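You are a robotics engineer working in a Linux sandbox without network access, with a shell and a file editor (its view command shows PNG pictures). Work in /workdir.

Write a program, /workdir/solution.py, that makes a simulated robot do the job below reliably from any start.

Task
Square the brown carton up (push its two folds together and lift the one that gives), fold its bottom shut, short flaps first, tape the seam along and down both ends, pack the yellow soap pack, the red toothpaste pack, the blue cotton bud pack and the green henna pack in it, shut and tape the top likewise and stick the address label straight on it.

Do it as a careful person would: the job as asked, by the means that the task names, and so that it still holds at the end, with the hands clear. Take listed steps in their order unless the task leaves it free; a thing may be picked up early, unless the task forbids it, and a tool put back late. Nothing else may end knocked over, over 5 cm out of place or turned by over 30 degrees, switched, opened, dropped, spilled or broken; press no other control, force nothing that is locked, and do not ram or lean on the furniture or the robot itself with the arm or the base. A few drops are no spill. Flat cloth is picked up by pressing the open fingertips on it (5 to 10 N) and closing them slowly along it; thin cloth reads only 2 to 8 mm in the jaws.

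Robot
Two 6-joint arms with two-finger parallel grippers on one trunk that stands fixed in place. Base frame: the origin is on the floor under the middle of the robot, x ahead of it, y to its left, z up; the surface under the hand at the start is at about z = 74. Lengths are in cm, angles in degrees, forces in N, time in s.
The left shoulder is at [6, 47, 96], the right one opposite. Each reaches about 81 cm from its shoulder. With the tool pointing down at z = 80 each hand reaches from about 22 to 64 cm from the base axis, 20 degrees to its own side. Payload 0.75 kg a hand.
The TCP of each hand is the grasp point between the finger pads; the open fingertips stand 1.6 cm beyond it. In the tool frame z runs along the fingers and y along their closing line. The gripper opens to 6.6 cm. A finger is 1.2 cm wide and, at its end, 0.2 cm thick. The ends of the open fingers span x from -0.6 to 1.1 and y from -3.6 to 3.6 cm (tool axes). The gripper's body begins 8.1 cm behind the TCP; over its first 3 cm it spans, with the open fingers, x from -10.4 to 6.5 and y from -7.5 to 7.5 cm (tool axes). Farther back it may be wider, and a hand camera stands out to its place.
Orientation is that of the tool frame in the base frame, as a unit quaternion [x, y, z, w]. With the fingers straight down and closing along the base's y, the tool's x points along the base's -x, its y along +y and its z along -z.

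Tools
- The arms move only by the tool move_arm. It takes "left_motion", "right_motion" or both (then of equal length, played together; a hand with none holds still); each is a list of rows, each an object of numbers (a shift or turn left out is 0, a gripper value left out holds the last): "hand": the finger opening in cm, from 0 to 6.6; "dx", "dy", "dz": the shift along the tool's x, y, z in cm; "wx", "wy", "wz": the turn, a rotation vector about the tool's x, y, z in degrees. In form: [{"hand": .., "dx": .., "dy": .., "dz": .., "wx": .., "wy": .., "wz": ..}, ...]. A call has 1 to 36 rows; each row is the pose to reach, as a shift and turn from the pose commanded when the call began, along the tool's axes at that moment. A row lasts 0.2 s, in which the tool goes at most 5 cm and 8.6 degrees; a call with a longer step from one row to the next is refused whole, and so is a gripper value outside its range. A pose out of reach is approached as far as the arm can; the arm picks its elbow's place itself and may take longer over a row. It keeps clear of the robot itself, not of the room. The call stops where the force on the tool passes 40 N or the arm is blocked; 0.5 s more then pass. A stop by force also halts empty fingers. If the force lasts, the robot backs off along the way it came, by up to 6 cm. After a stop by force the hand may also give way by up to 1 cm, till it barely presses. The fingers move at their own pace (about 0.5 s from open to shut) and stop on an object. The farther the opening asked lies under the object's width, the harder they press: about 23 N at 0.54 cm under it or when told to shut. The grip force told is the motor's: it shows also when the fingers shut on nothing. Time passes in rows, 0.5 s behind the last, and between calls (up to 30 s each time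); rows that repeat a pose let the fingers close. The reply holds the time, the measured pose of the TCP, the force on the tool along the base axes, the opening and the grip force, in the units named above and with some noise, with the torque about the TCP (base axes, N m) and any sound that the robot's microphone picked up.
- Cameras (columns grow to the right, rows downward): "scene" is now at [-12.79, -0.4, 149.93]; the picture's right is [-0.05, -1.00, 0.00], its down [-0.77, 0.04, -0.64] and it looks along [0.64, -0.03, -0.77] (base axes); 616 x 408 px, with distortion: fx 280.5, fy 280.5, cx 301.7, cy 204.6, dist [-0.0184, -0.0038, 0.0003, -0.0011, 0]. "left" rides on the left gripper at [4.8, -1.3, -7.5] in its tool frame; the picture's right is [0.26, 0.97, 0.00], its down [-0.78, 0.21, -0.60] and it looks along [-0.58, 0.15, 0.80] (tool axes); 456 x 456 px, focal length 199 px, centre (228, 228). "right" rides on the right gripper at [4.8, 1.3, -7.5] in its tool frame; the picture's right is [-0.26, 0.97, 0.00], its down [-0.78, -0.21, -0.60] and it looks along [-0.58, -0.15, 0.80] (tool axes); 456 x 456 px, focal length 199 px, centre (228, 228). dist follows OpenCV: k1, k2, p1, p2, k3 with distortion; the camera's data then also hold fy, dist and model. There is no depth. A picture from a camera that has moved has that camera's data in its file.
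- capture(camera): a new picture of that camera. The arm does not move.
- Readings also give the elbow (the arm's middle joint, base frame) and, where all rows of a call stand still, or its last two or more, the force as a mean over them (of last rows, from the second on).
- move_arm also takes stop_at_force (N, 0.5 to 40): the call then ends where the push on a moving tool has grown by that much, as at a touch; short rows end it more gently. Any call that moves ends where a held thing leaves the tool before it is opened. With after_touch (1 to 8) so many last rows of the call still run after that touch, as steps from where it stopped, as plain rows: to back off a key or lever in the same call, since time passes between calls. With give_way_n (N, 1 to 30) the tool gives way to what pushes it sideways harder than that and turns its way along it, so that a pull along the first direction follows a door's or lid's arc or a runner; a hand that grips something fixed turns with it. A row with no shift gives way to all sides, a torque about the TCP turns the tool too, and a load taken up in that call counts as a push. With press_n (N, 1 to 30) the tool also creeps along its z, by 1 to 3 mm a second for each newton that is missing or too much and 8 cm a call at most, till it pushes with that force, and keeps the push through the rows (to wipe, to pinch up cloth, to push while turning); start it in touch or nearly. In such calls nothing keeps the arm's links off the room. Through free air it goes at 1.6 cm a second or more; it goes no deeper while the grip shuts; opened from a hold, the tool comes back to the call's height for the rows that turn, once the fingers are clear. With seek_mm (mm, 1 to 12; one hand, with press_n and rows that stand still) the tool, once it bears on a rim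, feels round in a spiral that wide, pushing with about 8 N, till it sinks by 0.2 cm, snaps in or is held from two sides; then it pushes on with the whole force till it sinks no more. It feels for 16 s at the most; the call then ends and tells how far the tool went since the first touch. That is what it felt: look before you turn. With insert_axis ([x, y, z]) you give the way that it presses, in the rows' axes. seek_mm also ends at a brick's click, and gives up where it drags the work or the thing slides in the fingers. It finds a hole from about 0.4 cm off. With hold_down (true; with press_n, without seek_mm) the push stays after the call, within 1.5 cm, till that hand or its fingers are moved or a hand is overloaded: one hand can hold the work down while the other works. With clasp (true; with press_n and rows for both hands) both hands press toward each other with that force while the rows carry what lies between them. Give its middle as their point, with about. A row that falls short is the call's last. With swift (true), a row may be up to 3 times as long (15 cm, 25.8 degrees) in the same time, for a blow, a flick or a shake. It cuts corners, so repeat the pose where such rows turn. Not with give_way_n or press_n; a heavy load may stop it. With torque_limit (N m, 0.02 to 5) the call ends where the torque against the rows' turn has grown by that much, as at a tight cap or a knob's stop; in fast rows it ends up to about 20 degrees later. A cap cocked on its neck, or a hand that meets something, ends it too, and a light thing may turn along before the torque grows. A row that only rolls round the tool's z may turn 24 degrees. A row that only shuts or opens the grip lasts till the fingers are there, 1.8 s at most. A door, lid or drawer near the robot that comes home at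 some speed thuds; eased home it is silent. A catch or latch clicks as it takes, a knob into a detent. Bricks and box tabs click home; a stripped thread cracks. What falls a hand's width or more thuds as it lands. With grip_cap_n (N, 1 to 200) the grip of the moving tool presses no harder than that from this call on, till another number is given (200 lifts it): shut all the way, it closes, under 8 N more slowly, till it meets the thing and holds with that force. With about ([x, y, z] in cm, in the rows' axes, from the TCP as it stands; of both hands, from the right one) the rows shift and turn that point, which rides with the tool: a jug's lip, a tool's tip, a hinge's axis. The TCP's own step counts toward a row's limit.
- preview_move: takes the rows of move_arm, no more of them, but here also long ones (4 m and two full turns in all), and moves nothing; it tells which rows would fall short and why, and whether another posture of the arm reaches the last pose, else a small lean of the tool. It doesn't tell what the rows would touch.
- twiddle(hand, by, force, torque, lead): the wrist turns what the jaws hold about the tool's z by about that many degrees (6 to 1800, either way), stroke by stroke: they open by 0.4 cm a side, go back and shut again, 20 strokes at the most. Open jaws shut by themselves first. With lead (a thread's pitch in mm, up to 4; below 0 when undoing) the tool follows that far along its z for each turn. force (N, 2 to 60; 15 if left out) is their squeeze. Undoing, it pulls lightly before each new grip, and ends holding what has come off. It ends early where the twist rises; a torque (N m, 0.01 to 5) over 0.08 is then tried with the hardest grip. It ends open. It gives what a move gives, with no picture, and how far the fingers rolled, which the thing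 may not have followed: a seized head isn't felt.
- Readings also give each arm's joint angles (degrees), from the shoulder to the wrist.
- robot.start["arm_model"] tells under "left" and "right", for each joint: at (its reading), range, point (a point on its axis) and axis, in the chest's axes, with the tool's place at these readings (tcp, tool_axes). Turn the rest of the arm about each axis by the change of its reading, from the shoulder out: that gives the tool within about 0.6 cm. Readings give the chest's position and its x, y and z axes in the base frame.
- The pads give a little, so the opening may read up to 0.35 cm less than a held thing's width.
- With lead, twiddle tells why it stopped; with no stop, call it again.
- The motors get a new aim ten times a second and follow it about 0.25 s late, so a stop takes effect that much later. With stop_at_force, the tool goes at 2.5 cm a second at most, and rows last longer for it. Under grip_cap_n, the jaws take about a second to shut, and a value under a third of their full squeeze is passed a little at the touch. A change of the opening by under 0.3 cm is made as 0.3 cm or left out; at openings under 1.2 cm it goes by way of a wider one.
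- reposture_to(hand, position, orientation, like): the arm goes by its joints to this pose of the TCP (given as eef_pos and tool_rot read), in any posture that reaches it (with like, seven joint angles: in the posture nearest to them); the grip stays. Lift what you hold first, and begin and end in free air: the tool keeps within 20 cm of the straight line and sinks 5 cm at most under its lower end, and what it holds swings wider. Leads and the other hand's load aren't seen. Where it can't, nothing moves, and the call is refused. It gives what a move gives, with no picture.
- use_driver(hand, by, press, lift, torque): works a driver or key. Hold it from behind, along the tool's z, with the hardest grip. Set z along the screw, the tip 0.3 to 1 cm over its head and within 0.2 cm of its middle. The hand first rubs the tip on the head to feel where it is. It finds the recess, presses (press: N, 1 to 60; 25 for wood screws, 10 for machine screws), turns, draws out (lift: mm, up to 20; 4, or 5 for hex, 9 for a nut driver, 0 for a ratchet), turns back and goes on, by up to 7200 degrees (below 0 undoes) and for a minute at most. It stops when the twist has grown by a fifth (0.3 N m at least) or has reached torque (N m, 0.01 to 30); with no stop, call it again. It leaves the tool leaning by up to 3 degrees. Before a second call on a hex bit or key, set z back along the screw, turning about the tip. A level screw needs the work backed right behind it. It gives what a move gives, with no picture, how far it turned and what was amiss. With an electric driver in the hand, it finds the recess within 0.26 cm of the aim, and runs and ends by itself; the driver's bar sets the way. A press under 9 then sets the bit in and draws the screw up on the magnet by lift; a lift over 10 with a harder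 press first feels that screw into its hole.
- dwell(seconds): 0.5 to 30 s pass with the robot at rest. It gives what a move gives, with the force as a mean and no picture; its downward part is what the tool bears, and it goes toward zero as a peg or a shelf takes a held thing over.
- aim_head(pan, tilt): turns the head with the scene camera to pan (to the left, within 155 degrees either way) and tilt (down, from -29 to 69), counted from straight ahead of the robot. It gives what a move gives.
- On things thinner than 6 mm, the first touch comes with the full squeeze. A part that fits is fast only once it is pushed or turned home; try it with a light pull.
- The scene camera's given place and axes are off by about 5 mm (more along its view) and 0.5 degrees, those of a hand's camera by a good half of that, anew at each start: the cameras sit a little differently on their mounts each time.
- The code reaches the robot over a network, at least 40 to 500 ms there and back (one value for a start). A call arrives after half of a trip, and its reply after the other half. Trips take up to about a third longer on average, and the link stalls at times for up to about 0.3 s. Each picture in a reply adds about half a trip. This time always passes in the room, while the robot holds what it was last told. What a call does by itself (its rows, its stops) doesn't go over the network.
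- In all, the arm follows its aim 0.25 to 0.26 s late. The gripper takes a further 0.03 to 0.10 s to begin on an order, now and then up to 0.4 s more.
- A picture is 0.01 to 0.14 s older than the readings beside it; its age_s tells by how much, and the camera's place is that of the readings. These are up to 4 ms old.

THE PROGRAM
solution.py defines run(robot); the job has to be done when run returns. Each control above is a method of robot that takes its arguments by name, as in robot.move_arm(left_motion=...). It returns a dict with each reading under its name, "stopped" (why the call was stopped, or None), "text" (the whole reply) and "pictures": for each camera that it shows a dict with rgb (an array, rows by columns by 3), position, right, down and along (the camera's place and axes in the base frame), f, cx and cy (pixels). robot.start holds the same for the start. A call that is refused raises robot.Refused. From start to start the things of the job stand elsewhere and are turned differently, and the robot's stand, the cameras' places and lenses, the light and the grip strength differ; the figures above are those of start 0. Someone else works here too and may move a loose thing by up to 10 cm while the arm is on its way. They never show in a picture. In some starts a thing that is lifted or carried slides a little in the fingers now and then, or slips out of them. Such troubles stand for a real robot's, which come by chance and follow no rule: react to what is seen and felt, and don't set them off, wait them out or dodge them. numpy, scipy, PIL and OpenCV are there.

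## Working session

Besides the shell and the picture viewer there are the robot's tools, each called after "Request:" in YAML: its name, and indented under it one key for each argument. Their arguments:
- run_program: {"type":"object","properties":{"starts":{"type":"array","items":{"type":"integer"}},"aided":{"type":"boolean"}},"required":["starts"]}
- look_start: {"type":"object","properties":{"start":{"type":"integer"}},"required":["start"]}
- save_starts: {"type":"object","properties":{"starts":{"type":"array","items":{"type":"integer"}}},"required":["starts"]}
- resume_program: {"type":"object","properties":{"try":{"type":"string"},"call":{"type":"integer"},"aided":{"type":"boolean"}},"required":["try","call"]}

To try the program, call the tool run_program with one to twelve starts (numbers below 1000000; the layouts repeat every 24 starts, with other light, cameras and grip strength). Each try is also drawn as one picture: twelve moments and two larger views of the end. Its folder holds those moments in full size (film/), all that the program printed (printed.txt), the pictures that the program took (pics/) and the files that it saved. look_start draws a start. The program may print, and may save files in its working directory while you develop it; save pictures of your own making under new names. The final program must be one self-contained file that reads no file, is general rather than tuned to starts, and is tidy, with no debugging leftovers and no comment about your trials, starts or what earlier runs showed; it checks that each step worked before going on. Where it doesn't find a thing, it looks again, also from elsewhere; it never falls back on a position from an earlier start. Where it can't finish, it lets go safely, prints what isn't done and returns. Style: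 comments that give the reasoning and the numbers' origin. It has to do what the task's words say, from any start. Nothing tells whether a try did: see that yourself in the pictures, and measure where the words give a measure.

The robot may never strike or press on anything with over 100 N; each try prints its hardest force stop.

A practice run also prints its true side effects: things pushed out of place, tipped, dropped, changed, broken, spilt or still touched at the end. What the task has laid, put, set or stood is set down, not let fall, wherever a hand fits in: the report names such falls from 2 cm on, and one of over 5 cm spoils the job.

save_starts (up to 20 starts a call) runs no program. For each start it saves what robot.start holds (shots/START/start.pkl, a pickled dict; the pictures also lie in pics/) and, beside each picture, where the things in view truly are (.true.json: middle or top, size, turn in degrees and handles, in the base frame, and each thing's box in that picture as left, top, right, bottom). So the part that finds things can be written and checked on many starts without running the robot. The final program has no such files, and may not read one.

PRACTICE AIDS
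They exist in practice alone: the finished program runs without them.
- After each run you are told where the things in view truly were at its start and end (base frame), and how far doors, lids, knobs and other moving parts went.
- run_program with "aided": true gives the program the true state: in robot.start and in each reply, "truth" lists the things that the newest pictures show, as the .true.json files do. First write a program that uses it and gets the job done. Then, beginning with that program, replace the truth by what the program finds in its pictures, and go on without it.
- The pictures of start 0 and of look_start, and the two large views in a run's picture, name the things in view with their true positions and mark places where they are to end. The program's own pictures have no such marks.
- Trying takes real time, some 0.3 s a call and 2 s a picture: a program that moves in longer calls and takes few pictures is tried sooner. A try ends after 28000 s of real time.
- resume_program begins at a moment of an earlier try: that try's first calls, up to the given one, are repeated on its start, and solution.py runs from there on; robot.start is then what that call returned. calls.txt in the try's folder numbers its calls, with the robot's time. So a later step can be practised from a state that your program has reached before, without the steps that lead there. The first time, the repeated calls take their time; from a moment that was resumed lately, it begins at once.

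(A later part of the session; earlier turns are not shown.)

```bash
cd /workdir && cat src/core.py
```

```text
import copy
import math
from contextlib import suppress
from functools import partial
import numpy as np
import cv2
from scipy.spatial.transform import Rotation as Rot
from scipy.optimize import least_squares, minimize

UP = np.array([0.0, 0.0, 1.0])
SHOULDER = {"left": np.array([6.0, 47.0, 96.0]), "right": np.array([6.0, -47.0, 96.0])}
SIDE = {"left": 1.0, "right": -1.0}


def vec(*a):
    return np.array(a, float)


def unit(v):
    v = np.asarray(v, float)
    return v / np.linalg.norm(v)


def sin(deg):
    return math.sin(math.radians(deg))


def cos(deg):
    return math.cos(math.radians(deg))


def wrap(deg, period=360):
    return (deg + period / 2) % period - period / 2


def azimuth(v):
    return math.degrees(math.atan2(v[1], v[0]))


def level(v):
    return v * vec(1, 1, 0)


def turn(axis, deg):
    return rotation(unit(axis) * deg)


def rotation(degrees):
    """The matrix of a rotation vector."""
    return cv2.Rodrigues(np.radians(degrees))[0]


def heading(deg):
    return vec(math.cos(math.radians(deg)), math.sin(math.radians(deg)), 0)


def frame_zy(z, y):
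    """Tool axes with the fingers along z and their closing line as near y as can be."""
    z = unit(z)
    y = unit(np.asarray(y, float) - z * np.dot(y, z))
    return np.column_stack([np.cross(y, z), y, z])


def aim(toward, dip, roll=0.0):
    """Tool axes: fingers toward the azimuth, dip degrees under the level, closing level at roll 0
    (the hand's camera is then under the fingers)."""
    h = heading(toward)
    z = h * math.cos(math.radians(dip)) - UP * math.sin(math.radians(dip))
    return frame_zy(z, np.cross(UP, h)) @ turn([0, 0, 1], roll)


def angle_between(Ra, Rb):
    return math.degrees(Rot.from_matrix(Ra.T @ Rb).magnitude())


# Link lengths and joint ranges as in robot.start["arm_model"]; the wrist's three axes meet.
UPPER, FORE, HAND, CRANK = 30.58, 30.0, 20.0, 11.23
JOINT_LO = vec(-175, -104, 2, -175, -105, -175)
JOINT_HI = vec(175, 70, 178, 175, 126, 175)


def arm_postures(side, p, R):
    """Joint angles (wrist plain, wrist flipped) that give the pose, or the nearest one in reach, and the reach to spare in cm."""
    w = p - HAND * R[:, 2] - SHOULDER[side]
    az = math.degrees(math.atan2(w[1], w[0]))
    d = np.linalg.norm(w)
    spare = UPPER + FORE - d
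    d = min(d, UPPER + FORE - 0.3)
    bend = math.degrees(math.acos(np.clip((d * d - UPPER ** 2 - FORE ** 2) / (2 * UPPER * FORE), -1, 1)))
    lead = math.degrees(math.atan2(FORE * math.sin(math.radians(bend)), UPPER + FORE * math.cos(math.radians(bend))))
    q2 = math.degrees(math.atan2(math.hypot(w[0], w[1]), w[2])) - lead - CRANK
    q3 = bend + CRANK
    M = aim(az, q2 + q3 - 90).T @ R
    a, b, c = Rot.from_matrix(M).as_euler("ZYZ", degrees=True)
    s = -SIDE[side]
    return [vec(s * az, q2, q3, s * wrap(a + k), sign * b, s * wrap(c + k)) for k, sign in ((0, 1), (180, -1))], spare


def posture(side, p, R, near=None, margin=0.0):
    """The joint angles for a pose that lie nearest to the given ones, within the joints' ranges."""
    both, spare = arm_postures(side, p, R)
    fit = [q for q in both if (q > JOINT_LO + margin).all() and (q < JOINT_HI - margin).all()]
    if spare < margin - 4 or not fit:
        raise OutOfReach(f"the {side} hand can't reach {np.round(p)}")
    return fit[0] if near is None else min(fit, key=lambda q: np.abs(q - near).sum())


def leeway(side, poses):
    """For the wrist plain and flipped: the joint angles at the first pose, and how many degrees the
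    joints keep from their stops on the way through all."""
    q = np.array([arm_postures(side, w[0], w[1])[0] for w in poses])
    q = np.unwrap(q, period=360, axis=0)
    return [(q[0, k], np.minimum(q[:, k] - JOINT_LO, JOINT_HI - q[:, k]).min()) for k in (0, 1)]


def ease(side, poses):
    """How many degrees the joints keep from their stops, and the wrist from straight, on the way through the poses."""
    bent = min(abs(arm_postures(side, *pose[:2])[0][0][4]) for pose in poses)
    return min(bent, max(room for _, room in leeway(side, poses)))


def posture_for(side, poses, near):
    """The nearest posture at the first pose, unless the other leaves clearly more room for the rest."""
    posture(side, *poses[0][:2])
    return min(leeway(side, poses), key=lambda w: np.abs(w[0] - near).sum() + 100 * max(0, 12 - w[1]))[0]


class Trouble(Exception):
    """A step did not go as planned."""


class OutOfReach(Trouble):
    pass


class Arms:
    """Turns paths in the base frame into move_arm rows. Each joint's reading is off by a fixed offset. The
    joints are soft too: each trails its aim by its friction and sags by a slowly changing bias. Either
    makes a centimetre or more at the hand, so the rows allow for all three."""

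    FRICTION = vec(0.15, 0.5, 0.45, 0.4, 0.3, 0.3)      # degrees, half the gap between coming from either side

    def __init__(self, robot):
        self.robot = robot
        self.last = robot.start
        self.offset = {side: np.zeros(6) for side in SIDE}      # true joint angles less their readings
        self.cmd = {side: self.pose(side) for side in SIDE}     # where each hand is meant to be
        self.sent = dict(self.cmd)                              # what the robot was told for that
        self.bias = {side: np.zeros(6) for side in SIDE}
        self.drag = {side: np.zeros(6) for side in SIDE}        # the way each joint last turned, -1 to 1
        self.loaded = False
        self.heard = ""

    def call(self, control, **arguments):
        try:
            self.last = control(**arguments)
        except self.robot.Refused as refusal:
            raise Trouble(refusal) from None

    def reading(self, side):
        return vec(*self.last[side + "_eef_pos"]), Rot.from_quat(self.last[side + "_tool_rot"]).as_matrix()

    def pose(self, side):
        return arm_chain(side, self.angles(side, self.reading(side)) + self.offset[side])[:2]

    def correct(self, side, offset):
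        self.cmd[side] = arm_chain(side, self.angles(side, self.cmd[side]) + offset - self.offset[side])[:2]
        self.offset[side] = offset

    def joints(self, side):
        return np.delete(vec(*self.last[side + "_joint angles"]), 2)

    def opening(self, side):
        return self.last[side + "_opening"]

    def angles(self, side, pose, near=None):
        return posture(side, *pose[:2], near=self.joints(side) if near is None else near, margin=-20)

    def lead(self, side, q0, q1):
        """The pose to ask for, so that the joints go from q0 to q1."""
        self.drag[side] = np.clip(self.drag[side] + (q1 - q0) / 0.15, -1, 1)
        return arm_chain(side, q1 - self.offset[side] - self.bias[side] + self.FRICTION * self.drag[side])[:2]

    def trim(self, side):
        """Learns the bias from a hand that hangs free."""
        lag = self.angles(side, self.reading(side)) - self.angles(side, self.sent[side])
        self.bias[side] = np.clip(lag + self.FRICTION * self.drag[side], -4, 4)

    def play(self, paths, **options):
        """paths: {side: [(p, R, opening), ...]}, one entry a row. Returns why it stopped, or None."""
        n = max(len(path) for path in paths.values())
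        paths = {side: path + path[-1:] * (n - len(path)) for side, path in paths.items()}
        done = min(n, 36)
        motions, ends = {}, {}
        for side, path in paths.items():
            p0, R0 = self.sent[side]
            q = self.angles(side, self.cmd[side])
            motions[side + "_motion"] = rows = []
            for row in path[:done]:
                q, before = self.angles(side, row, q), q
                p, R = ends[side] = self.lead(side, before, q)
                shift, swing = R0.T @ (p - p0), Rot.from_matrix(R0.T @ R).as_rotvec(degrees=True)
                rows.append(dict(zip(("dx", "dy", "dz", "wx", "wy", "wz"), map(float, (*shift, *swing)))))
                if row[2] is not None:
                    rows[-1]["hand"] = float(row[2])
        self.call(self.robot.move_arm, **motions, **options)
        self.heard += str(self.last.get("heard", ""))
        why = self.last["stopped"] or next((key for key in self.last if "out of reach" in key), None)
        idle = {side: self.cmd[side] for side in SIDE if side not in paths}
        # A stop takes the aims of both hands back to where they are, also that of one that only presses.
        for side in SIDE if self.last["stopped"] else paths:
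            self.cmd[side], self.sent[side] = (self.pose(side), self.reading(side)) if why else (paths[side][done - 1][:2], ends[side])
        # Card that slides off the fingers is told as a lost load, and rows can't lead through a straight wrist.
        slid, straight = "left the tool" in str(why) and not self.loaded, "this posture" in str(self.last.get(why))
        if slid or straight:
            done = 1 + min(range(done), key=lambda k: sum(
                np.linalg.norm(path[k][0] - self.cmd[side][0]) + angle_between(path[k][1], self.cmd[side][1]) / 5
                for side, path in paths.items()))
            if straight:
                side = why.split()[0]
                done = next((k + 1 for k in range(done, n) if abs(self.angles(side, paths[side][k])[4]) > 10), n)
                self.repost(side, posture(side, *paths[side][done - 1][:2], near=self.joints(side)))
            why = self.go(step=1.5, swing=3, options=options, **idle, **{side: path[done - 1] for side, path in paths.items()})
        if why or done == n:
            return why
        return self.play({side: path[done:] for side, path in paths.items()}, **options)

    def travel(self, then={}, **goals):
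        """Through free air by the joints, so that the wrist never has to spin round a straight line.
        then: the poses that are to follow; the wrist arrives in the posture that can go through them."""
        ways = {}
        for side, (p, R, *grip) in goals.items():
            q0 = self.angles(side, self.cmd[side])
            q1 = posture_for(side, [(p, R)] + then.get(side, []), q0)
            fine = [arm_chain(side, q0 + (q1 - q0) * k)[:2] for k in np.linspace(0, 1, 21)]
            n = 20 * max(max(np.linalg.norm(a[0] - b[0]) / 3.5, angle_between(a[1], b[1]) / 7) for a, b in zip(fine, fine[1:]))
            n = max(1, math.ceil(max(n, np.abs(q1 - q0).max() / 12)))
            # The first row is short, as it also takes up the change of lead.
            ways[side] = [(q0 + (q1 - q0) * i / n, grip[0] if grip else None) for i in (0.2, *range(1, n + 1))]
        rows = lambda side, way: [(*arm_chain(side, q)[:2], grip) for q, grip in way]
        straight = lambda step: abs(step[0][4]) < 14
        while any(ways.values()):
            # Rows can't lead through a straight wrist, where two of its axes fall together.
            bent = {side: next((i for i, step in enumerate(way) if straight(step)), len(way)) for side, way in ways.items()}
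            if any(bent.values()):
                why = self.play({side: rows(side, ways[side][:n]) for side, n in bent.items() if n})
                if why:
                    return why
            for side, n in bent.items():
                way = ways[side]
                if n < len(way):
                    n = next((i for i in range(n, len(way)) if not straight(way[i]) or i > n + 5), len(way) - 1)
                    self.repost(side, way[n][0])
                ways[side] = way[n + 1:]
        for side in goals:
            self.trim(side)
        return None

    def repost(self, side, q):
        p, R = self.lead(side, self.joints(side), q)
        self.call(self.robot.reposture_to, hand=side, position=p.tolist(), like=np.insert(q, 2, 0).tolist(),
                  orientation=Rot.from_matrix(R).as_quat().tolist())
        self.cmd[side], self.sent[side] = arm_chain(side, q)[:2], (p, R)

    def go(self, step=3.0, swing=6.5, hold=0, options={}, **goals):
        """Straight moves through the waypoints (p, R[, opening]) of each hand, in step with each other."""
        goals = {side: goal if isinstance(goal, list) else [goal] for side, goal in goals.items()}
        paths = {side: [] for side in goals}
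        at = {side: self.cmd[side] for side in goals}
        for k in range(max(len(goal) for goal in goals.values())):
            leg = {side: (*goal[min(k, len(goal) - 1)], None)[:3] for side, goal in goals.items()}
            n = max(1, math.ceil(max(max(np.linalg.norm(p - at[side][0]) / step, angle_between(at[side][1], R) / swing)
                                     for side, (p, R, _) in leg.items())))
            for side, (p, R, grip) in leg.items():
                p0, R0 = at[side]
                w = Rot.from_matrix(R0.T @ R).as_rotvec(degrees=True)
                # A long first row is split, as it also takes up the change of lead.
                split = [0.2] if k == 0 and step > 1.5 else []
                paths[side] += [(p0 + (p - p0) * i / n, R0 @ rotation(w * i / n), grip)
                                for i in (*split, *range(1, n + 1))]
                at[side] = (p, R)
        return self.play({side: path + path[-1:] * hold for side, path in paths.items()}, **options)

    def wait(self, seconds):
        self.call(self.robot.dwell, seconds=seconds)

    def picture(self, camera):
        return self.robot.capture(camera=camera)["pictures"][camera]


def arm_chain(side, q):
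    """The TCP's pose at these joint angles, and each joint's (point, axis)."""
    s = -SIDE[side]
    az = s * q[0]
    h, across = heading(az), heading(az + 90)
    lean = math.radians(q[1] + CRANK)
    elbow = SHOULDER[side] + UPPER * (h * math.sin(lean) + UP * math.cos(lean))
    R3 = aim(az, q[1] + q[2] - 90)
    wrist = elbow + FORE * R3[:, 2]
    R4 = R3 @ turn([0, 0, 1], s * q[3])
    R = R4 @ turn([0, 1, 0], q[4]) @ turn([0, 0, 1], s * q[5])
    joints = [(SHOULDER[side], s * UP), (SHOULDER[side], across), (elbow, across),
              (wrist, s * R3[:, 2]), (wrist, R4[:, 1]), (wrist, s * R[:, 2])]
    return wrist + HAND * R[:, 2], R, joints


def jacobian(side, q):
    """TCP shift (cm) and turn (rad) for a radian of each joint."""
    p, _, joints = arm_chain(side, q)
    return np.array([np.r_[np.cross(a, p - o), a] for o, a in joints]).T
```

```bash
cd /workdir && cat src/model.py && sed -n 1,300p src/eyes.py
```

```text
# ---------------------------------------------------------------- the carton

TABLE = 74.0
CARD = 0.35                          # the card's thickness; the creases lie on its inner face
LENGTH, WIDTH = 22.0, 15.0           # inside
RIM_LONG, RIM_SHORT = 4.8, 4.42      # from the walls' middle to the creases of the long and short flaps
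FLAP = 7.5
LYING, INVERTED, UPRIGHT = "lying", "bottom up", "upright"


class Carton:
    """Where the carton is and how it is folded. u runs along its long walls, n to the left of that.
    corner: the angle between its walls. flaps: the upper near, far, left and right flap, in degrees
    inward from straight up. Lying, x and y are the middle of the wall on the table."""

    def __init__(self, stance, x, y, yaw, corner=90.0, flaps=(0, 0, 0, 0)):
        self.stance, self.x, self.y, self.yaw, self.corner, self.flaps = stance, x, y, yaw, corner, tuple(flaps)
        self.u, self.n = heading(yaw), heading(yaw + 90)
        if stance == LYING:
            self.rise = self.u * cos(corner) + UP * sin(corner)
            self.centre = vec(x, y, TABLE + CARD) + WIDTH / 2 * self.rise
        else:
            self.centre = vec(x, y, TABLE + RIM_LONG + (FLAP if stance == INVERTED else 0.25))
        self.top = self.centre + (RIM_LONG + CARD) * UP

    def but(self, **changes):
        fields = dict(stance=self.stance, x=self.x, y=self.y, yaw=self.yaw, corner=self.corner, flaps=self.flaps)
        return Carton(**{**fields, **changes})

    def between(self, other, k):
        return self.but(**{f: getattr(self, f) + k * (getattr(other, f) - getattr(self, f)) for f in ("x", "y", "yaw")})

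    def near(self, other, cm, degrees):
        return math.hypot(self.x - other.x, self.y - other.y) < cm and abs(self.yaw - other.yaw) < degrees

    def on_flap(self, which, angle, radius):
        """A point on the outer face of an upper flap at that angle, and the face's normal."""
        inward = (self.u, -self.u, -self.n, self.n)[which]
        half, rim = (LENGTH / 2, RIM_SHORT) if which in (NEAR, FAR) else (WIDTH / 2, RIM_LONG)
        normal = UP * sin(angle) - inward * cos(angle)
        along = UP * cos(angle) + inward * sin(angle)
        return self.centre - half * inward + rim * UP + radius * along + CARD * normal, normal

    def panels(self):
        """The middle plane of each wall and its upper and lower flap, as rows of (corner, edge, edge)."""
        if self.stance == LYING:
            across, up = self.rise, -self.n
            outward = (self.rise @ self.u * UP - self.rise[2] * self.u, UP)
        else:
            across, up = heading(self.yaw + self.corner), UP
            outward = (heading(self.yaw + self.corner + 90), self.n)
        lower = 90 if self.stance == UPRIGHT else 0
        walls = ((-LENGTH / 2 * self.u, across, WIDTH, outward[0], RIM_SHORT),
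                 (LENGTH / 2 * self.u, across, WIDTH, -outward[0], RIM_SHORT),
                 (WIDTH / 2 * across, self.u, LENGTH, outward[1], RIM_LONG),
                 (-WIDTH / 2 * across, self.u, LENGTH, -outward[1], RIM_LONG))
        rows = []
        for (middle, run, span, out, rim), upper in zip(walls, self.flaps):
            middle = self.centre + middle
            # The walls reach 0.1 cm past the creases, and the slots take 0.37 cm off each side of a flap.
            rows.append((middle - (span / 2 + 0.1) * run - rim * up + CARD / 2 * out, (span + 0.2) * run, 2 * rim * up))
            for way, angle in ((up, upper), (-up, lower)):
                corner = middle - (span / 2 - 0.37) * run + rim * way + CARD / 2 * (out * cos(angle) + way * sin(angle))
                rows.append((corner, (span - 0.74) * run, FLAP * (way * cos(angle) - out * sin(angle))))
        return np.array(rows)

    def corners(self):
        panels = self.panels()
        return panels[:, None, 0] + np.array([(0, 0), (1, 0), (1, 1), (0, 1)]) @ panels[:, 1:]


NEAR, FAR, LEFT, RIGHT = range(4)


# ---------------------------------------------------------------- the other things

BOARD = TABLE + 0.8                  # the packs and the tape gun lie on boards
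# Length, width, height and colour.
PACKS = {"soap": (8.5, 5.2, 3.2, "yellow"), "toothpaste": (13.5, 3.8, 3.2, "red"),
         "cotton buds": (8.0, 5.0, 3.6, "blue"), "henna": (10.0, 5.0, 3.4, "green")}
LABEL, FEEDER = (11.4, 7.6), 82.3    # the label's size, and its height on the feeder


def block(centre, *size):
    return np.add(centre, np.array([(a, b, c) for a in (-0.5, 0.5) for b in (-0.5, 0.5) for c in (-0.5, 0.5)]) * size)


def drum(x, y, radius, *heights):
    return np.array([(x + radius * cos(a), y + radius * sin(a), z) for z in heights for a in range(0, 360, 10)])


# The tape gun's frame, as it lies: x from the handle to the nose, y toward the roll, z up.
GUN_HALF = 2.9
ROLL, HUB = drum(3.52, 0.98, 5.27, -2.4, 2.4), drum(3.52, 0.98, 3.7, 2.4)
HANDLE = np.vstack([block((-8.6, -1.56, 0), *size) for size in ((13.4, 1.5, 1.9), (12.7, 2.2, 1.9), (12.7, 1.5, 2.6))])
ROLLER = vec(13.85, -4.75, 0)


# ---------------------------------------------------------------- seeing

# Colours against the table's white, as measured in the pictures: log red/green, log green/blue, their
# spread, and the least and greatest brightness.
PALETTE = {"white": (0, 0, 0.05, 0.36, 9), "dark": (-0.03, -0.04, 0.08, 0, 0.33),
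           "card": (0.2, 0.29, 0.045, 0.12, 0.7), "board": (0.09, 0.23, 0.035, 0.4, 9),
           "tape": (0.4, 0.72, 0.1, 0.12, 9), "red": (0.95, 0.08, 0.22, 0.08, 9),
           "yellow": (0.15, 0.88, 0.12, 0.25, 9), "cream": (0.1, 0.52, 0.07, 0.3, 9),
           "green": (-0.5, 0.5, 0.2, 0.1, 9), "blue": (-0.45, -0.3, 0.16, 0.36, 9), "navy": (-0.35, -0.55, 0.14, 0, 0.38)}


class View:
    """A picture and its camera. white: the table's colour in that camera; found here if not given."""

    def __init__(self, picture, white=None):
        self.origin = vec(*picture["position"])
        self.axes = np.array([picture[k] for k in ("right", "down", "along")], float).T
        self.focal = vec(picture["f"], picture.get("fy", picture["f"]))
        self.middle = vec(picture["cx"], picture["cy"])
        self.dist = vec(*picture.get("dist", (0,) * 5))
        rgb = cv2.GaussianBlur(np.asarray(picture["rgb"], np.float32), (0, 0), 0.7)
        if white is None:
            table = sample(rgb, self.pixels(np.mgrid[36:66, -28:22, TABLE:TABLE + 1].reshape(3, -1).T))
            least = table.min(1)
            white = np.median(table[least >= np.percentile(least[least > 0], 88)], axis=0)
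        self.white = white
        self.rgb = rgb / np.float32(white)
        self.bright = self.rgb.mean(2)
        r, g, b = np.log(self.rgb + 0.02).transpose(2, 0, 1)
        grain = (0.012 / (self.rgb[..., 1] + 0.02)) ** 2
        odds = {}
        for name, (rg, gb, spread, least, most) in PALETTE.items():
            outside = np.maximum(0, np.maximum(least - self.bright, self.bright - most))
            variance = spread ** 2 + grain
            odds[name] = np.exp(-((r - g - rg) ** 2 + (g - b - gb) ** 2) / (2 * variance) - (outside / 0.05) ** 2) / variance
        total = sum(odds.values()) + 0.01
        self.share = {name: (odd / total).astype(np.float32) for name, odd in odds.items()}

    def pixels(self, points):
        local = (points - self.origin) @ self.axes
        flat = local[..., :2] / np.maximum(local[..., 2:], 0.5)
        k1, k2, p1, p2, _ = self.dist
        r2 = np.minimum((flat ** 2).sum(-1, keepdims=True), 3)
        slant = p1 * flat[..., 1:] + p2 * flat[..., :1]
        return (flat * (1 + k1 * r2 + k2 * r2 ** 2 + 2 * slant) + r2 * vec(p2, p1)) * self.focal + self.middle

    def on_level(self, pixel, z):
        """Roughly the point at the height z that a pixel shows."""
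        ray = self.axes @ np.r_[(pixel - self.middle) / self.focal, 1]
        return self.origin + ray * (z - self.origin[2]) / ray[2]

    def moved(self, origin, axes):
        other = copy.copy(self)
        other.origin, other.axes = origin, axes
        return other

    def evidence(self, **weights):
        return sum(np.float32(weight) * self.share[name] for name, weight in weights.items())


def sample(image, pixels):
    at = np.float32(pixels).reshape(len(pixels), -1, 2)
    return cv2.remap(image, at, None, cv2.INTER_LINEAR).reshape(pixels.shape[:-1] + image.shape[2:])


def climb(score, start, steps, rounds=2):
    """The values near start with the highest score. steps: how far off each may well be."""
    best, steps = vec(*start), vec(*steps)
    for k in range(rounds):
        corners = np.vstack([np.zeros(len(best)), np.eye(len(best)) * (-0.5) ** k])
        found = minimize(lambda z: -score(best + z * steps), corners[0], method="Nelder-Mead",
                         options=dict(initial_simplex=corners, xatol=0.02, fatol=1e9, maxfev=70 * len(best)))
        best = best + found.x * steps
    return best


class Window:
    """The part of a view round some points, enlarged so that a fraction of a pixel counts."""

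    def __init__(self, view, points, margin, zoom, *maps):
        self.view, self.zoom = view, zoom
        at, size = view.pixels(points.reshape(-1, 3)), view.bright.shape[::-1]
        self.low = np.clip(at.min(0) - margin, 0, np.subtract(size, 4)).astype(int)
        (x0, y0), (x1, y1) = self.low, np.clip(at.max(0) + margin, self.low + 4, size).astype(int)
        self.maps = [cv2.resize(image[y0:y1, x0:x1], None, fx=zoom, fy=zoom) for image in maps]

    def paint(self, parts, numbers=None):
        """Which of the convex parts, each given by its corners, covers each pixel; later ones lie on top."""
        canvas = np.zeros(self.maps[0].shape, np.uint8)
        for corners, number in zip(parts, numbers or [1] * len(parts)):
            at = (self.view.pixels(corners) - self.low + 0.5) * self.zoom - 0.5
            cv2.fillConvexPoly(canvas, cv2.convexHull(np.int32(at * 16)), number, shift=4)
        return canvas

    def score(self, parts, numbers=None):
        """The evidence under the parts, in pixels of the picture. A part's number tells its map, from 1 on."""
        canvas = self.paint(parts, numbers)
        return sum(cv2.mean(image, mask)[0] * cv2.countNonZero(mask) for image, mask in
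                   ((image, np.uint8(canvas == k + 1)) for k, image in enumerate(self.maps))) / self.zoom ** 2


def outline(view, parts, inside, reach, spacing=6):
    """Looks for the true outline of convex parts within reach pixels of where they are thought to be. Gives
    points on the parts' outline, where each is seen, and the outline's normal there. inside: a map that
    is 1 on the thing, -1 on what may lie round it and 0 on what may hide it."""
    points, normals = [], []
    for corners in parts:
        at = view.pixels(corners)
        ring = cv2.convexHull(np.float32(at), returnPoints=False)[:, 0]
        for a, b in zip(ring, np.roll(ring, -1)):
            n = min(round(np.linalg.norm(at[b] - at[a]) / spacing), 100)
            points += [corners[a] + (corners[b] - corners[a]) * (k + 0.5) / n for k in range(n)]
            normals += [unit((at[b] - at[a])[::-1] * (1, -1)) for _ in range(n)]
    points, normals = np.reshape(points, (-1, 3)), np.reshape(normals, (-1, 2))
    at = view.pixels(points)
    window = Window(view, points, 9999, 2, inside)
    beyond = sample(window.paint(parts), 2 * (at + 1.2 * normals) + 0.5) == 0
    steps = np.arange(-reach - 3, reach + 3.1, 0.5)
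    lines = at[:, None] + steps[:, None] * normals[:, None]
    colour, belongs = sample(view.rgb, lines), sample(inside, lines)
    # Each place on a line is judged by the colours 2 px to either side, and then set on the steepest change.
    clear = np.minimum(belongs[:, :-8], -belongs[:, 8:])
    slope = np.linalg.norm(colour[:, 5:-3] - colour[:, 3:-5], axis=2)
    merit = (clear > 0.4) * slope * np.exp(-0.5 * (steps[4:-4] / reach) ** 2)
    best = merit[:, 2:-2].argmax(1)[:, None] + np.arange(5)
    weights = np.take_along_axis(slope, best, 1) ** 3 + 1e-12
    shift = (steps[4:-4][best] * weights).sum(1) / weights.sum(1)
    found = beyond & (merit[:, 2:-2].max(1) > 0)
    return points[found], (at + shift[:, None] * normals)[found], normals[found]


class CartonFinder:
    """Fits the carton's panels to a scene picture: they must cover what has the card's colour, and their
    visible edges must lie on steps in brightness."""

    # Of each wall and its two flaps; an edge that two panels share counts half for each.
    SHARES = np.tile([0.5, 0.5, 0.5, 0.5] + 2 * [0.5, 1, 1, 1], 4)[:, None]

    def __init__(self, view, clutter=None, dark=-0.3):
        self.view = view
        # The card's inner face has the colour of the packs' board, so it counts once the board is known as clutter.
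        self.card = view.evidence(card=1, white=-1, board=-0.3 if clutter is None else 1, dark=dark)
        if clutter is not None:
            self.card[clutter] = np.minimum(self.card[clutter], 0)
        shade = np.log(view.bright + 0.03)
        self.slope = np.dstack([cv2.Sobel(shade, -1, *way) / 8 for way in ((1, 0), (0, 1))])

    def edges(self, panels):
        corner, a, b = panels.transpose(1, 0, 2)
        starts, runs = np.stack([corner, corner + b, corner, corner + a], 1), np.stack([a, a, b, b], 1)
        points = (starts[:, :, None] + runs[:, :, None] * np.linspace(0.05, 0.95, 12)[:, None]).reshape(-1, 3)
        # A point is hidden where the ray to it passes through a panel well in front of it.
        normal = np.cross(a, b)
        inverse = np.linalg.inv(np.stack([a, b, normal / np.linalg.norm(normal, axis=1, keepdims=True)], 1))
        eye, rays = (self.view.origin - corner)[:, None] @ inverse, (points - self.view.origin) @ inverse
        way = -eye[..., 2] / rays[..., 2]
        hit = np.abs(eye[..., :2] + way[..., None] * rays[..., :2] - 0.5).max(-1) < 0.5
        seen = ~(hit & (way < 0.992)).any(0).reshape(-1, 12)
        at = self.view.pixels(points).reshape(-1, 12, 2)
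        run = (at[:, -1] - at[:, 0]) / 11
        length = np.linalg.norm(run, axis=1, keepdims=True) + 1e-6
        step = np.abs(sample(self.slope, at) @ (run[:, ::-1] * (1, -1) / length)[..., None])[..., 0]
        # The edges of a panel that is seen edge-on fall together, and must not claim the same step again.
        facing = np.repeat(np.clip(np.abs(eye[..., 2]) / 14, 0.2, 1), 4)[:, None]
        return (self.SHARES * facing * seen * length * (step / (step + 0.04) - 0.3)).sum()

    def fit(self, expected, loose=(), rough=False):
        """The carton that fits best near the expected one, and its score. loose: the flaps that may have moved."""
        window = Window(self.view, expected.corners(), 60, 1 if rough else 2, self.card)
        lying = expected.stance == LYING

        def build(values):
            x, y, yaw, corner, *flaps = values
            return expected.but(x=x, y=y, yaw=yaw, corner=np.clip(corner, 2, 135), flaps=flaps)

        def score(values, edges=4):
            box = build(values)
            # What can't be seen stays as expected.
            doubt = np.abs(np.subtract(box.flaps, expected.flaps)).sum() + (0 if lying else 4 * abs(box.corner - expected.corner))
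            return window.score(box.corners()) + (edges and edges * self.edges(box.panels())) - 0.8 * doubt

        def adjust(values, which, steps, **how):
            def changed(part):
                result = values.copy()
                result[which] = part
                return result
            return changed(climb(lambda part: score(changed(part), **how), values[which], steps, 1))

        values = vec(expected.x, expected.y, expected.yaw, expected.corner, *expected.flaps)
        values = adjust(values, [0, 1, 2], (3, 3, 10), edges=0)
        for reach in () if rough else (3, 1, 0.5):
            for k in loose:
                values = max((np.r_[values[:4 + k], angle, values[5 + k:]] for angle in (values[4 + k], *range(-75, 120, 6))), key=score)
                values = adjust(values, [4 + k], [3])
            values = adjust(values, [0, 1, 2, 3], reach * vec(0.5, 0.5, 2, 6 if lying else 1.5))
        return build(values), score(values)

    def search(self, *kinds):
        """The best fit to any of these kinds of carton, wherever it is."""
        count, _, stats, middles = cv2.connectedComponentsWithStats(np.uint8(cv2.blur(self.card, (9, 9)) > 0.3))
        # Of the card-coloured patches, the carton is the largest over the table in front of the robot.
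        places = [self.view.on_level(middle, TABLE + 3) for middle in middles]
        patches = [k for k in range(1, count) if 15 < places[k][0] < 70 and abs(places[k][1]) < 32]
        if not patches:
            raise Trouble("the carton is not to be seen")
        middle = middles[max(patches, key=lambda k: stats[k, cv2.CC_STAT_AREA])]
        guesses = []
        for kind in kinds:
            if kind.stance == LYING:
                shapes = [kind.but(corner=corner) for corner in (2, 28, 60, 90)]
            else:
                # Long flaps come to rest spread, straight up or half shut.
                rests = ((-48, -48), (-48, 0), (-48, 54), (0, -48), (-8, -8), (54, 54))
                shapes = [kind] + [kind.but(flaps=(*kind.flaps[:2], *long)) for long in rests]
                shapes += [kind.but(flaps=(kind.flaps[NEAR], 100, *long)) for long in rests if kind.flaps[FAR] < 60]
            for shape in shapes:
                for by in (0, -30, 30, -65, 65):
                    guess = shape.but(yaw=shape.yaw + by)
                    shift = self.view.on_level(middle, guess.centre[2]) - guess.centre
                    guesses.append(self.fit(guess.but(x=guess.x + shift[0], y=guess.y + shift[1]), rough=True))
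        fits = []
        for stance in {kind.stance for kind in kinds}:
            best = sorted((fit for fit in guesses if fit[0].stance == stance), key=lambda fit: -fit[1])[:5]
            fits += [self.fit(guess, () if stance == LYING else (LEFT, RIGHT, NEAR, FAR)) for guess, _ in best]
        return max(fits, key=lambda fit: fit[1])

    def misfit(self, box):
        """The share of the carton's outline that is not card, plus the card round it that it leaves out."""
        corners = box.corners()
        window = Window(self.view, corners, 15, 1, self.card)
        covered, card = window.paint(corners) > 0, window.maps[0]
        return (np.maximum(card, 0)[~covered].sum() + np.maximum(-card - 0.3, 0)[covered].sum()) / max(covered.sum(), 1)


def plan(edge, z):
    """A grid over the table at the height z, 0.3 cm fine."""
    return np.mgrid[edge - 2:edge + 48:0.3, -75:75:0.3, z:z + 1][..., 0].transpose(1, 2, 0)


def patches(view, image, z, edge, least, most):
    """The middles of a map's patches over the table, if they lie at the height z, and have an area within these limits."""
    cells = plan(edge, z)
    outlines = cv2.findContours(np.uint8(sample(image, view.pixels(cells)) > 0.5), cv2.RETR_LIST, cv2.CHAIN_APPROX_NONE)[0]
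    return [cells[points[:, 0, 1], points[:, 0, 0]].mean(0) for points in outlines if least < 0.09 * cv2.contourArea(points) < most]


def lay(view, parts, maps, centre, yaw, numbers=None, leeway=1.5):
    """Shifts and turns a thing on its level until its parts lie on their colours. Gives its middle, its
    direction, and the mean evidence under it."""
    def placed(values):
        return [part @ turn(UP, values[2]).T + vec(*values[:2], centre[2]) for part in parts]
    start = vec(*centre[:2], yaw)
    scale = view.focal[0] / np.linalg.norm(centre - view.origin)
    window = Window(view, np.concatenate(placed(start)), 4 * leeway * scale, 3 if scale < 6 else 1, *maps)
    best = climb(lambda values: window.score(placed(values), numbers), start, leeway * vec(1, 1, 7))
    area = cv2.countNonZero(window.paint(placed(best))) / window.zoom ** 2
    return vec(*best[:2], centre[2]), best[2], window.score(placed(best), numbers) / max(area, 1)


def snap(view, parts, maps, origin, axes, spread, reaches):
    """Shifts and turns a thing until its parts' outlines fit the picture. spread: how far it may well be
    off, in cm and degrees along its own axes. Gives its origin and axes, and how many outline points fit."""
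    def pose(x):
        return origin + axes @ x[:3], axes @ rotation(x[3:])

    def seen_from(x):
        p, R = pose(x)
        return view.moved((view.origin - p) @ R, R.T @ view.axes)

    def misses(x):
        return ((seen_from(x).pixels(points) - seen) * normals).sum(1)

    x = np.zeros(6)
    for reach in reaches:
        points, seen, normals = map(np.concatenate, zip(*(outline(seen_from(x), [part], image, reach) for part, image in zip(parts, maps))))
        noise = max(1, reach / 4)
        x = least_squares(lambda x: np.r_[np.arcsinh(2 * misses(x) / noise) / 2, x / spread], x, x_scale=spread, max_nfev=8).x
    return *pose(x), np.sum(np.abs(misses(x)) < 1)


class Eyes:
    def __init__(self, arms):
        self.arms = arms
        self.white = {}
        self.clutter = self.edge = None
        # How each camera truly sits against what is told of it: shift and turn, a hand's in its tool frame.
        self.error = {camera: np.zeros(6) for camera in ("scene", *SIDE)}
        self.mount = {}
        for side in SIDE:
            (p, R), picture = arms.reading(side), arms.last["pictures"][side]
            self.mount[side] = R.T @ (picture["position"] - p), R.T @ np.transpose([picture[k] for k in ("right", "down", "along")])

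    def shot(self, camera):
        """A picture with the camera's place as told, and for a hand the joint readings that go with it."""
        view = View(self.arms.picture(camera), self.white.get(camera))
        self.white[camera] = view.white
        if camera == "scene":
            return camera, view, None
```

```bash
cd /workdir && sed -n 301,488p src/eyes.py
```

```text
        origin, axes = self.mount[camera]
        R = view.axes @ axes.T
        return camera, view, self.arms.angles(camera, (view.origin - R @ origin, R))

    def placed(self, shot, error, offset):
        camera, view, angles = shot
        shift, swing = error[camera][:3], rotation(error[camera][3:])
        if camera == "scene":
            return view.moved(view.origin + shift, swing @ view.axes)
        (p, R, _), (origin, axes) = arm_chain(camera, angles + offset[camera]), self.mount[camera]
        return view.moved(p + R @ (origin + shift), R @ swing @ axes)

    def view(self, camera="scene"):
        return self.placed(self.shot(camera), self.error, self.arms.offset)

    def calibrate(self, shots, box):
        """Finds the joints' offsets and the cameras' errors with which the flat carton's outline fits all
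        the pictures at once. Returns the share of the outline that then fits to a pixel."""
        # What each unknown may well be: the carton's place, three cameras' errors, two arms' offsets.
        spread = np.r_[2, 2, 2, [0.35] * 3, [0.35] * 3, 2 * [0.3, 0.3, 0.6, 0.3, 0.3, 0.3], 2 * [1, 0.5, 0.5, 3, 3, 3]]
        middle = box.corners().mean((0, 1))

        def unpack(x):
            return dict(zip(self.error, x[3:21].reshape(3, 6))), dict(zip(SIDE, x[21:].reshape(2, 6)))

        def views(x):
            # Moving the cameras against the carton comes to the same as moving the carton.
            back = turn(UP, -x[2])
            placed = [self.placed(shot, *unpack(x)) for shot in shots]
            return [view.moved(middle + back @ (view.origin - middle - vec(*x[:2], 0)), back @ view.axes) for view in placed]

        def misses(x):
            return np.concatenate([((view.pixels(points) - seen) * normals).sum(1) for view, (points, seen, normals) in zip(views(x), found)])

        x = np.zeros(len(spread))
        for reach in (25, 12, 5, 3):
            found = [outline(view, box.corners(), view.evidence(card=1, board=1, white=-1), reach) for view in views(x)]
            noise = max(1.5, reach / 3)
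            x = least_squares(lambda x: np.r_[np.arcsinh(3 * misses(x) / noise) / 3, x / spread], x, x_scale=spread, max_nfev=6).x
        self.error, offset = unpack(x)
        for side in SIDE:
            self.arms.correct(side, offset[side])
        return np.mean(np.abs(misses(x)) < 1)

    # ------------------------------------------------------------ the carton

    def flat_carton(self):
        """Finds the carton as it lies at first, and notes all else that has a colour as clutter."""
        view = self.view()
        finder = CartonFinder(view)
        box, _ = finder.search(Carton(LYING, 40, 0, -90, corner=2))
        own = Window(view, box.centre, 9999, 1, view.bright).paint(box.corners())
        coloured = np.uint8(view.evidence(white=1, dark=1) < 0.5)
        self.clutter = cv2.dilate(coloured, np.ones((5, 5))) > cv2.dilate(own, np.ones((7, 7)))
        return box

    def carton(self, expected, loose=(), *others):
        """The carton, as expected or, if that fits badly, anywhere and perhaps like one of the others."""
        self.latest = self.view()
        finder = CartonFinder(self.latest, self.clutter)
        # Upright and open, or bottom up and shut, it has nearly the same outline, so both are always tried.
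        fit = finder.fit(expected, loose)
        fit = max([fit] + [finder.fit(other.but(x=at.x, y=at.y, yaw=at.yaw), loose) for other in others for at in (other, fit[0])],
                  key=lambda fit: fit[1])
        if finder.misfit(fit[0]) > 0.045:
            wider = finder.search(expected, *others)
            if wider[1] > fit[1] + 100:
                fit = wider
        return fit[0]

    def still_there(self, box):
        """The hands are in the picture, so only a clearly better fit elsewhere counts as a move."""
        self.latest = self.view()
        finder = CartonFinder(self.latest, self.clutter, dark=0)
        found, _ = finder.fit(box, rough=True)
        window = Window(self.latest, box.corners(), 60, 1, finder.card)
        return found.near(box, 0.8, 3) or window.score(found.corners()) < window.score(box.corners()) + 200

    def taped(self, box):
        """Whether the last look at the carton showed tape all along its seam and down its near wall. Tape
        raises log red/blue over the card's beside it by 0.7, but by only 0.3 where it mirrors the table."""
        def redness(middle, way, *across):
            points = middle + np.multiply.outer((-1, 0, 1), way)[:, None] + np.multiply.outer(across, box.n)
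            red, _, blue = sample(self.latest.rgb, self.latest.pixels(points)).mean((0, 1)) + 0.02
            return math.log(red / blue)

        places = [(box.top + along * box.u, box.u, 0.35) for along in range(-9, 10, 3)]
        places.append((box.top - (LENGTH / 2 + CARD) * box.u - 2 * UP, UP / 2, 0.15))
        return all(redness(middle, way, -1, -0.5, 0, 0.5, 1) > redness(middle, way, -6, -5, 5, 6) + least for middle, way, least in places)

    def table_edge(self):
        """Where the bright table top begins, ahead of the robot."""
        view = self.view()
        xs, ys = np.arange(18, 50, 0.25), np.arange(-30, 25)
        at = view.pixels(np.stack(np.broadcast_arrays(xs, ys[:, None], TABLE), 2))
        bright = sample(view.bright * view.share["white"], at)
        # Its front face shows about half as bright.
        top = cv2.erode(np.uint8(bright > 0.7), np.ones((1, 5)), anchor=(0, 0))
        first = xs[top.argmax(1)][top.any(1)]
        if not len(first):
            raise Trouble("the table is not to be seen")
        self.edge = np.percentile(first, 30)
        return self.edge

    # ------------------------------------------------------------ the other things

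    def pack(self, name, camera, near=None):
        """A pack's middle, direction and size as it lies, anywhere or near an earlier sighting."""
        *size, colour = PACKS[name]
        view = self.view(camera)
        # From close by, the yellow pack's shaded sides look orange.
        own = view.evidence(yellow=1, cream=1, tape=0.6 if near else 0) if colour == "yellow" else view.share[colour]
        # Its white band and the glare on its gloss tell nothing, as the table is white too.
        others = {other[3]: 0.5 for other in PACKS.values() if other[3] != colour}
        image = own - view.evidence(board=1, card=0.7, white=0.05, **others) * (view.bright < 0.85)
        if near:
            guesses = [near]
        else:
            top = size[0] * size[1]
            whole = cv2.morphologyEx(own, cv2.MORPH_CLOSE, np.ones((4, 4)))
            guesses = [(middle - 0.8 * UP, yaw, size) for middle in patches(view, whole, BOARD + size[2] / 2 + 0.8, self.edge, 0.6 * top, 2.8 * top)
                       for yaw in (0, 60, 120) if middle[1] > -25]
        fits = [(*lay(view, [block(0, *size)], [image], centre, yaw), size) for centre, yaw, size in guesses]
        centre, yaw, fit, size = max(fits, key=lambda fit: fit[2], default=(0, 0, 0, 0))
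        return (centre, yaw if near else wrap(yaw + 30, 180) - 30, size) if fit > 0.2 else None

    def packed(self, name, box, z):
        """Whether the left hand's camera sees the pack's colour inside the carton, at about the height z."""
        view = self.view("left")
        inside = np.mgrid[-LENGTH / 2:LENGTH / 2:0.25, -WIDTH / 2:WIDTH / 2:0.25].transpose(1, 2, 0) @ (box.u, box.n)
        return sample(view.share[PACKS[name][3]], view.pixels(vec(box.x, box.y, z) + inside)).sum() * 0.25 ** 2 > 3

    def gun(self, camera, near=None):
        """The lying tape gun's middle and direction, anywhere or near an earlier sighting."""
        view = self.view(camera)
        plain = view.evidence(white=1, dark=0.5, card=0.5, board=0.5)
        maps = view.evidence(tape=1, yellow=1) - plain - view.share["red"], view.share["red"] - plain - view.share["tape"]
        guesses = [near] if near else [(hub - 2.4 * UP - turn(UP, yaw) @ ROLL.mean(0), yaw) for yaw in range(-90, 91, 45)
                                       for hub in patches(view, view.share["red"], BOARD + GUN_HALF + 2.4, self.edge, 15, 60) if hub[1] < 5]
        centre, yaw, fit = max((lay(view, [ROLL, HUB, HANDLE], maps, *guess, [1, 2, 2]) for guess in guesses),
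                               key=lambda fit: fit[2], default=(0, 0, 0))
        return (centre, yaw) if fit > 0.5 else None

    def held_gun(self, roller, axes):
        """The roller's place and the gun's axes in the right hand's frame, from about these; None if it is gone."""
        camera, view, _ = self.shot("right")
        origin, mount = self.mount[camera]
        view = view.moved(origin + self.error[camera][:3], rotation(self.error[camera][3:]) @ mount)
        red, roll = view.share["red"], view.evidence(tape=1, yellow=1, card=1)
        maps = view.evidence(tape=1, yellow=1, red=1, card=0.5, white=-1), red - roll, red - roll - view.evidence(white=1, dark=1)
        origin, axes, count = snap(view, (ROLL, HUB, HANDLE), maps, roller - axes @ ROLLER, axes,
                                   vec(1, 1, 1, 8, 5, 5), (45, 30, 20, 10, 5, 3))
        return (origin + axes @ ROLLER, axes) if count > 70 else None

    def label(self, camera, near=None):
        """The label's middle and direction on its feeder, anywhere or near an earlier sighting."""
        view = self.view(camera)
        paper = np.clip((view.bright - 0.35) / 0.25, 0, 1) * view.share["white"]
        # Unlike the white table, the label has its feeder's dark rim all round it.
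        sizes, maps = (np.add(LABEL, 1.4), LABEL), [2 - 4 * paper, 2 * paper - 1]
        if not near:
            cells = plan(self.edge, FEEDER)[:, :200]
            around = np.mgrid[-9:9.1:0.3, -9:9.1:0.3].transpose(1, 2, 0)
            found = []
            for yaw in range(-35, 36, 7):
                outer, inner = ((np.abs(around @ turn(UP, yaw)[:2, :2]) < np.divide(size, 2)).all(2) for size in sizes)
                match = sum(cv2.filter2D(sample(image, view.pixels(cells)), -1, np.float32(part))
                            for image, part in zip(maps, (outer & ~inner, inner)))
                found.append((match.max(), cells.reshape(-1, 3)[match.argmax()], yaw))
            near = max(found, key=lambda place: place[0])[1:]
        centre, yaw, fit = lay(view, [block(0, *size, 0) for size in sizes], maps, *near, [1, 2], leeway=0.7)
        return (centre, yaw) if fit > 0.7 else None

    def paper_over(self, box):
        """Where the last picture of the carton shows paper before its top; past its edge the table would pass for that."""
        view = self.latest
        paper = view.evidence(white=1, card=-1, tape=-1, board=-1) * (view.bright > 0.3)
        return paper * Window(view, box.top, 9999, 1, paper).paint([box.top + block(0, LENGTH, WIDTH, 0) @ turn(UP, box.yaw).T])

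    def held_label(self, tip, box):
        """Whether the label hangs from that fingertip over the carton."""
        hanging = block(0, *LABEL, 0) @ turn([0, 1, 0], 30).T
        return lay(self.latest, [hanging], [self.paper_over(box)], tip + 3.8 * box.u - 2.2 * UP, box.yaw, leeway=0.7)[2] > 0.3

    def label_on(self, box):
        """The label's middle and direction on the carton."""
        centre, yaw, fit = lay(self.latest, [block(0, *LABEL, 0)], [self.paper_over(box)], box.top - 3 * box.n, box.yaw)
        return (centre, yaw) if fit > 0.4 else None
```

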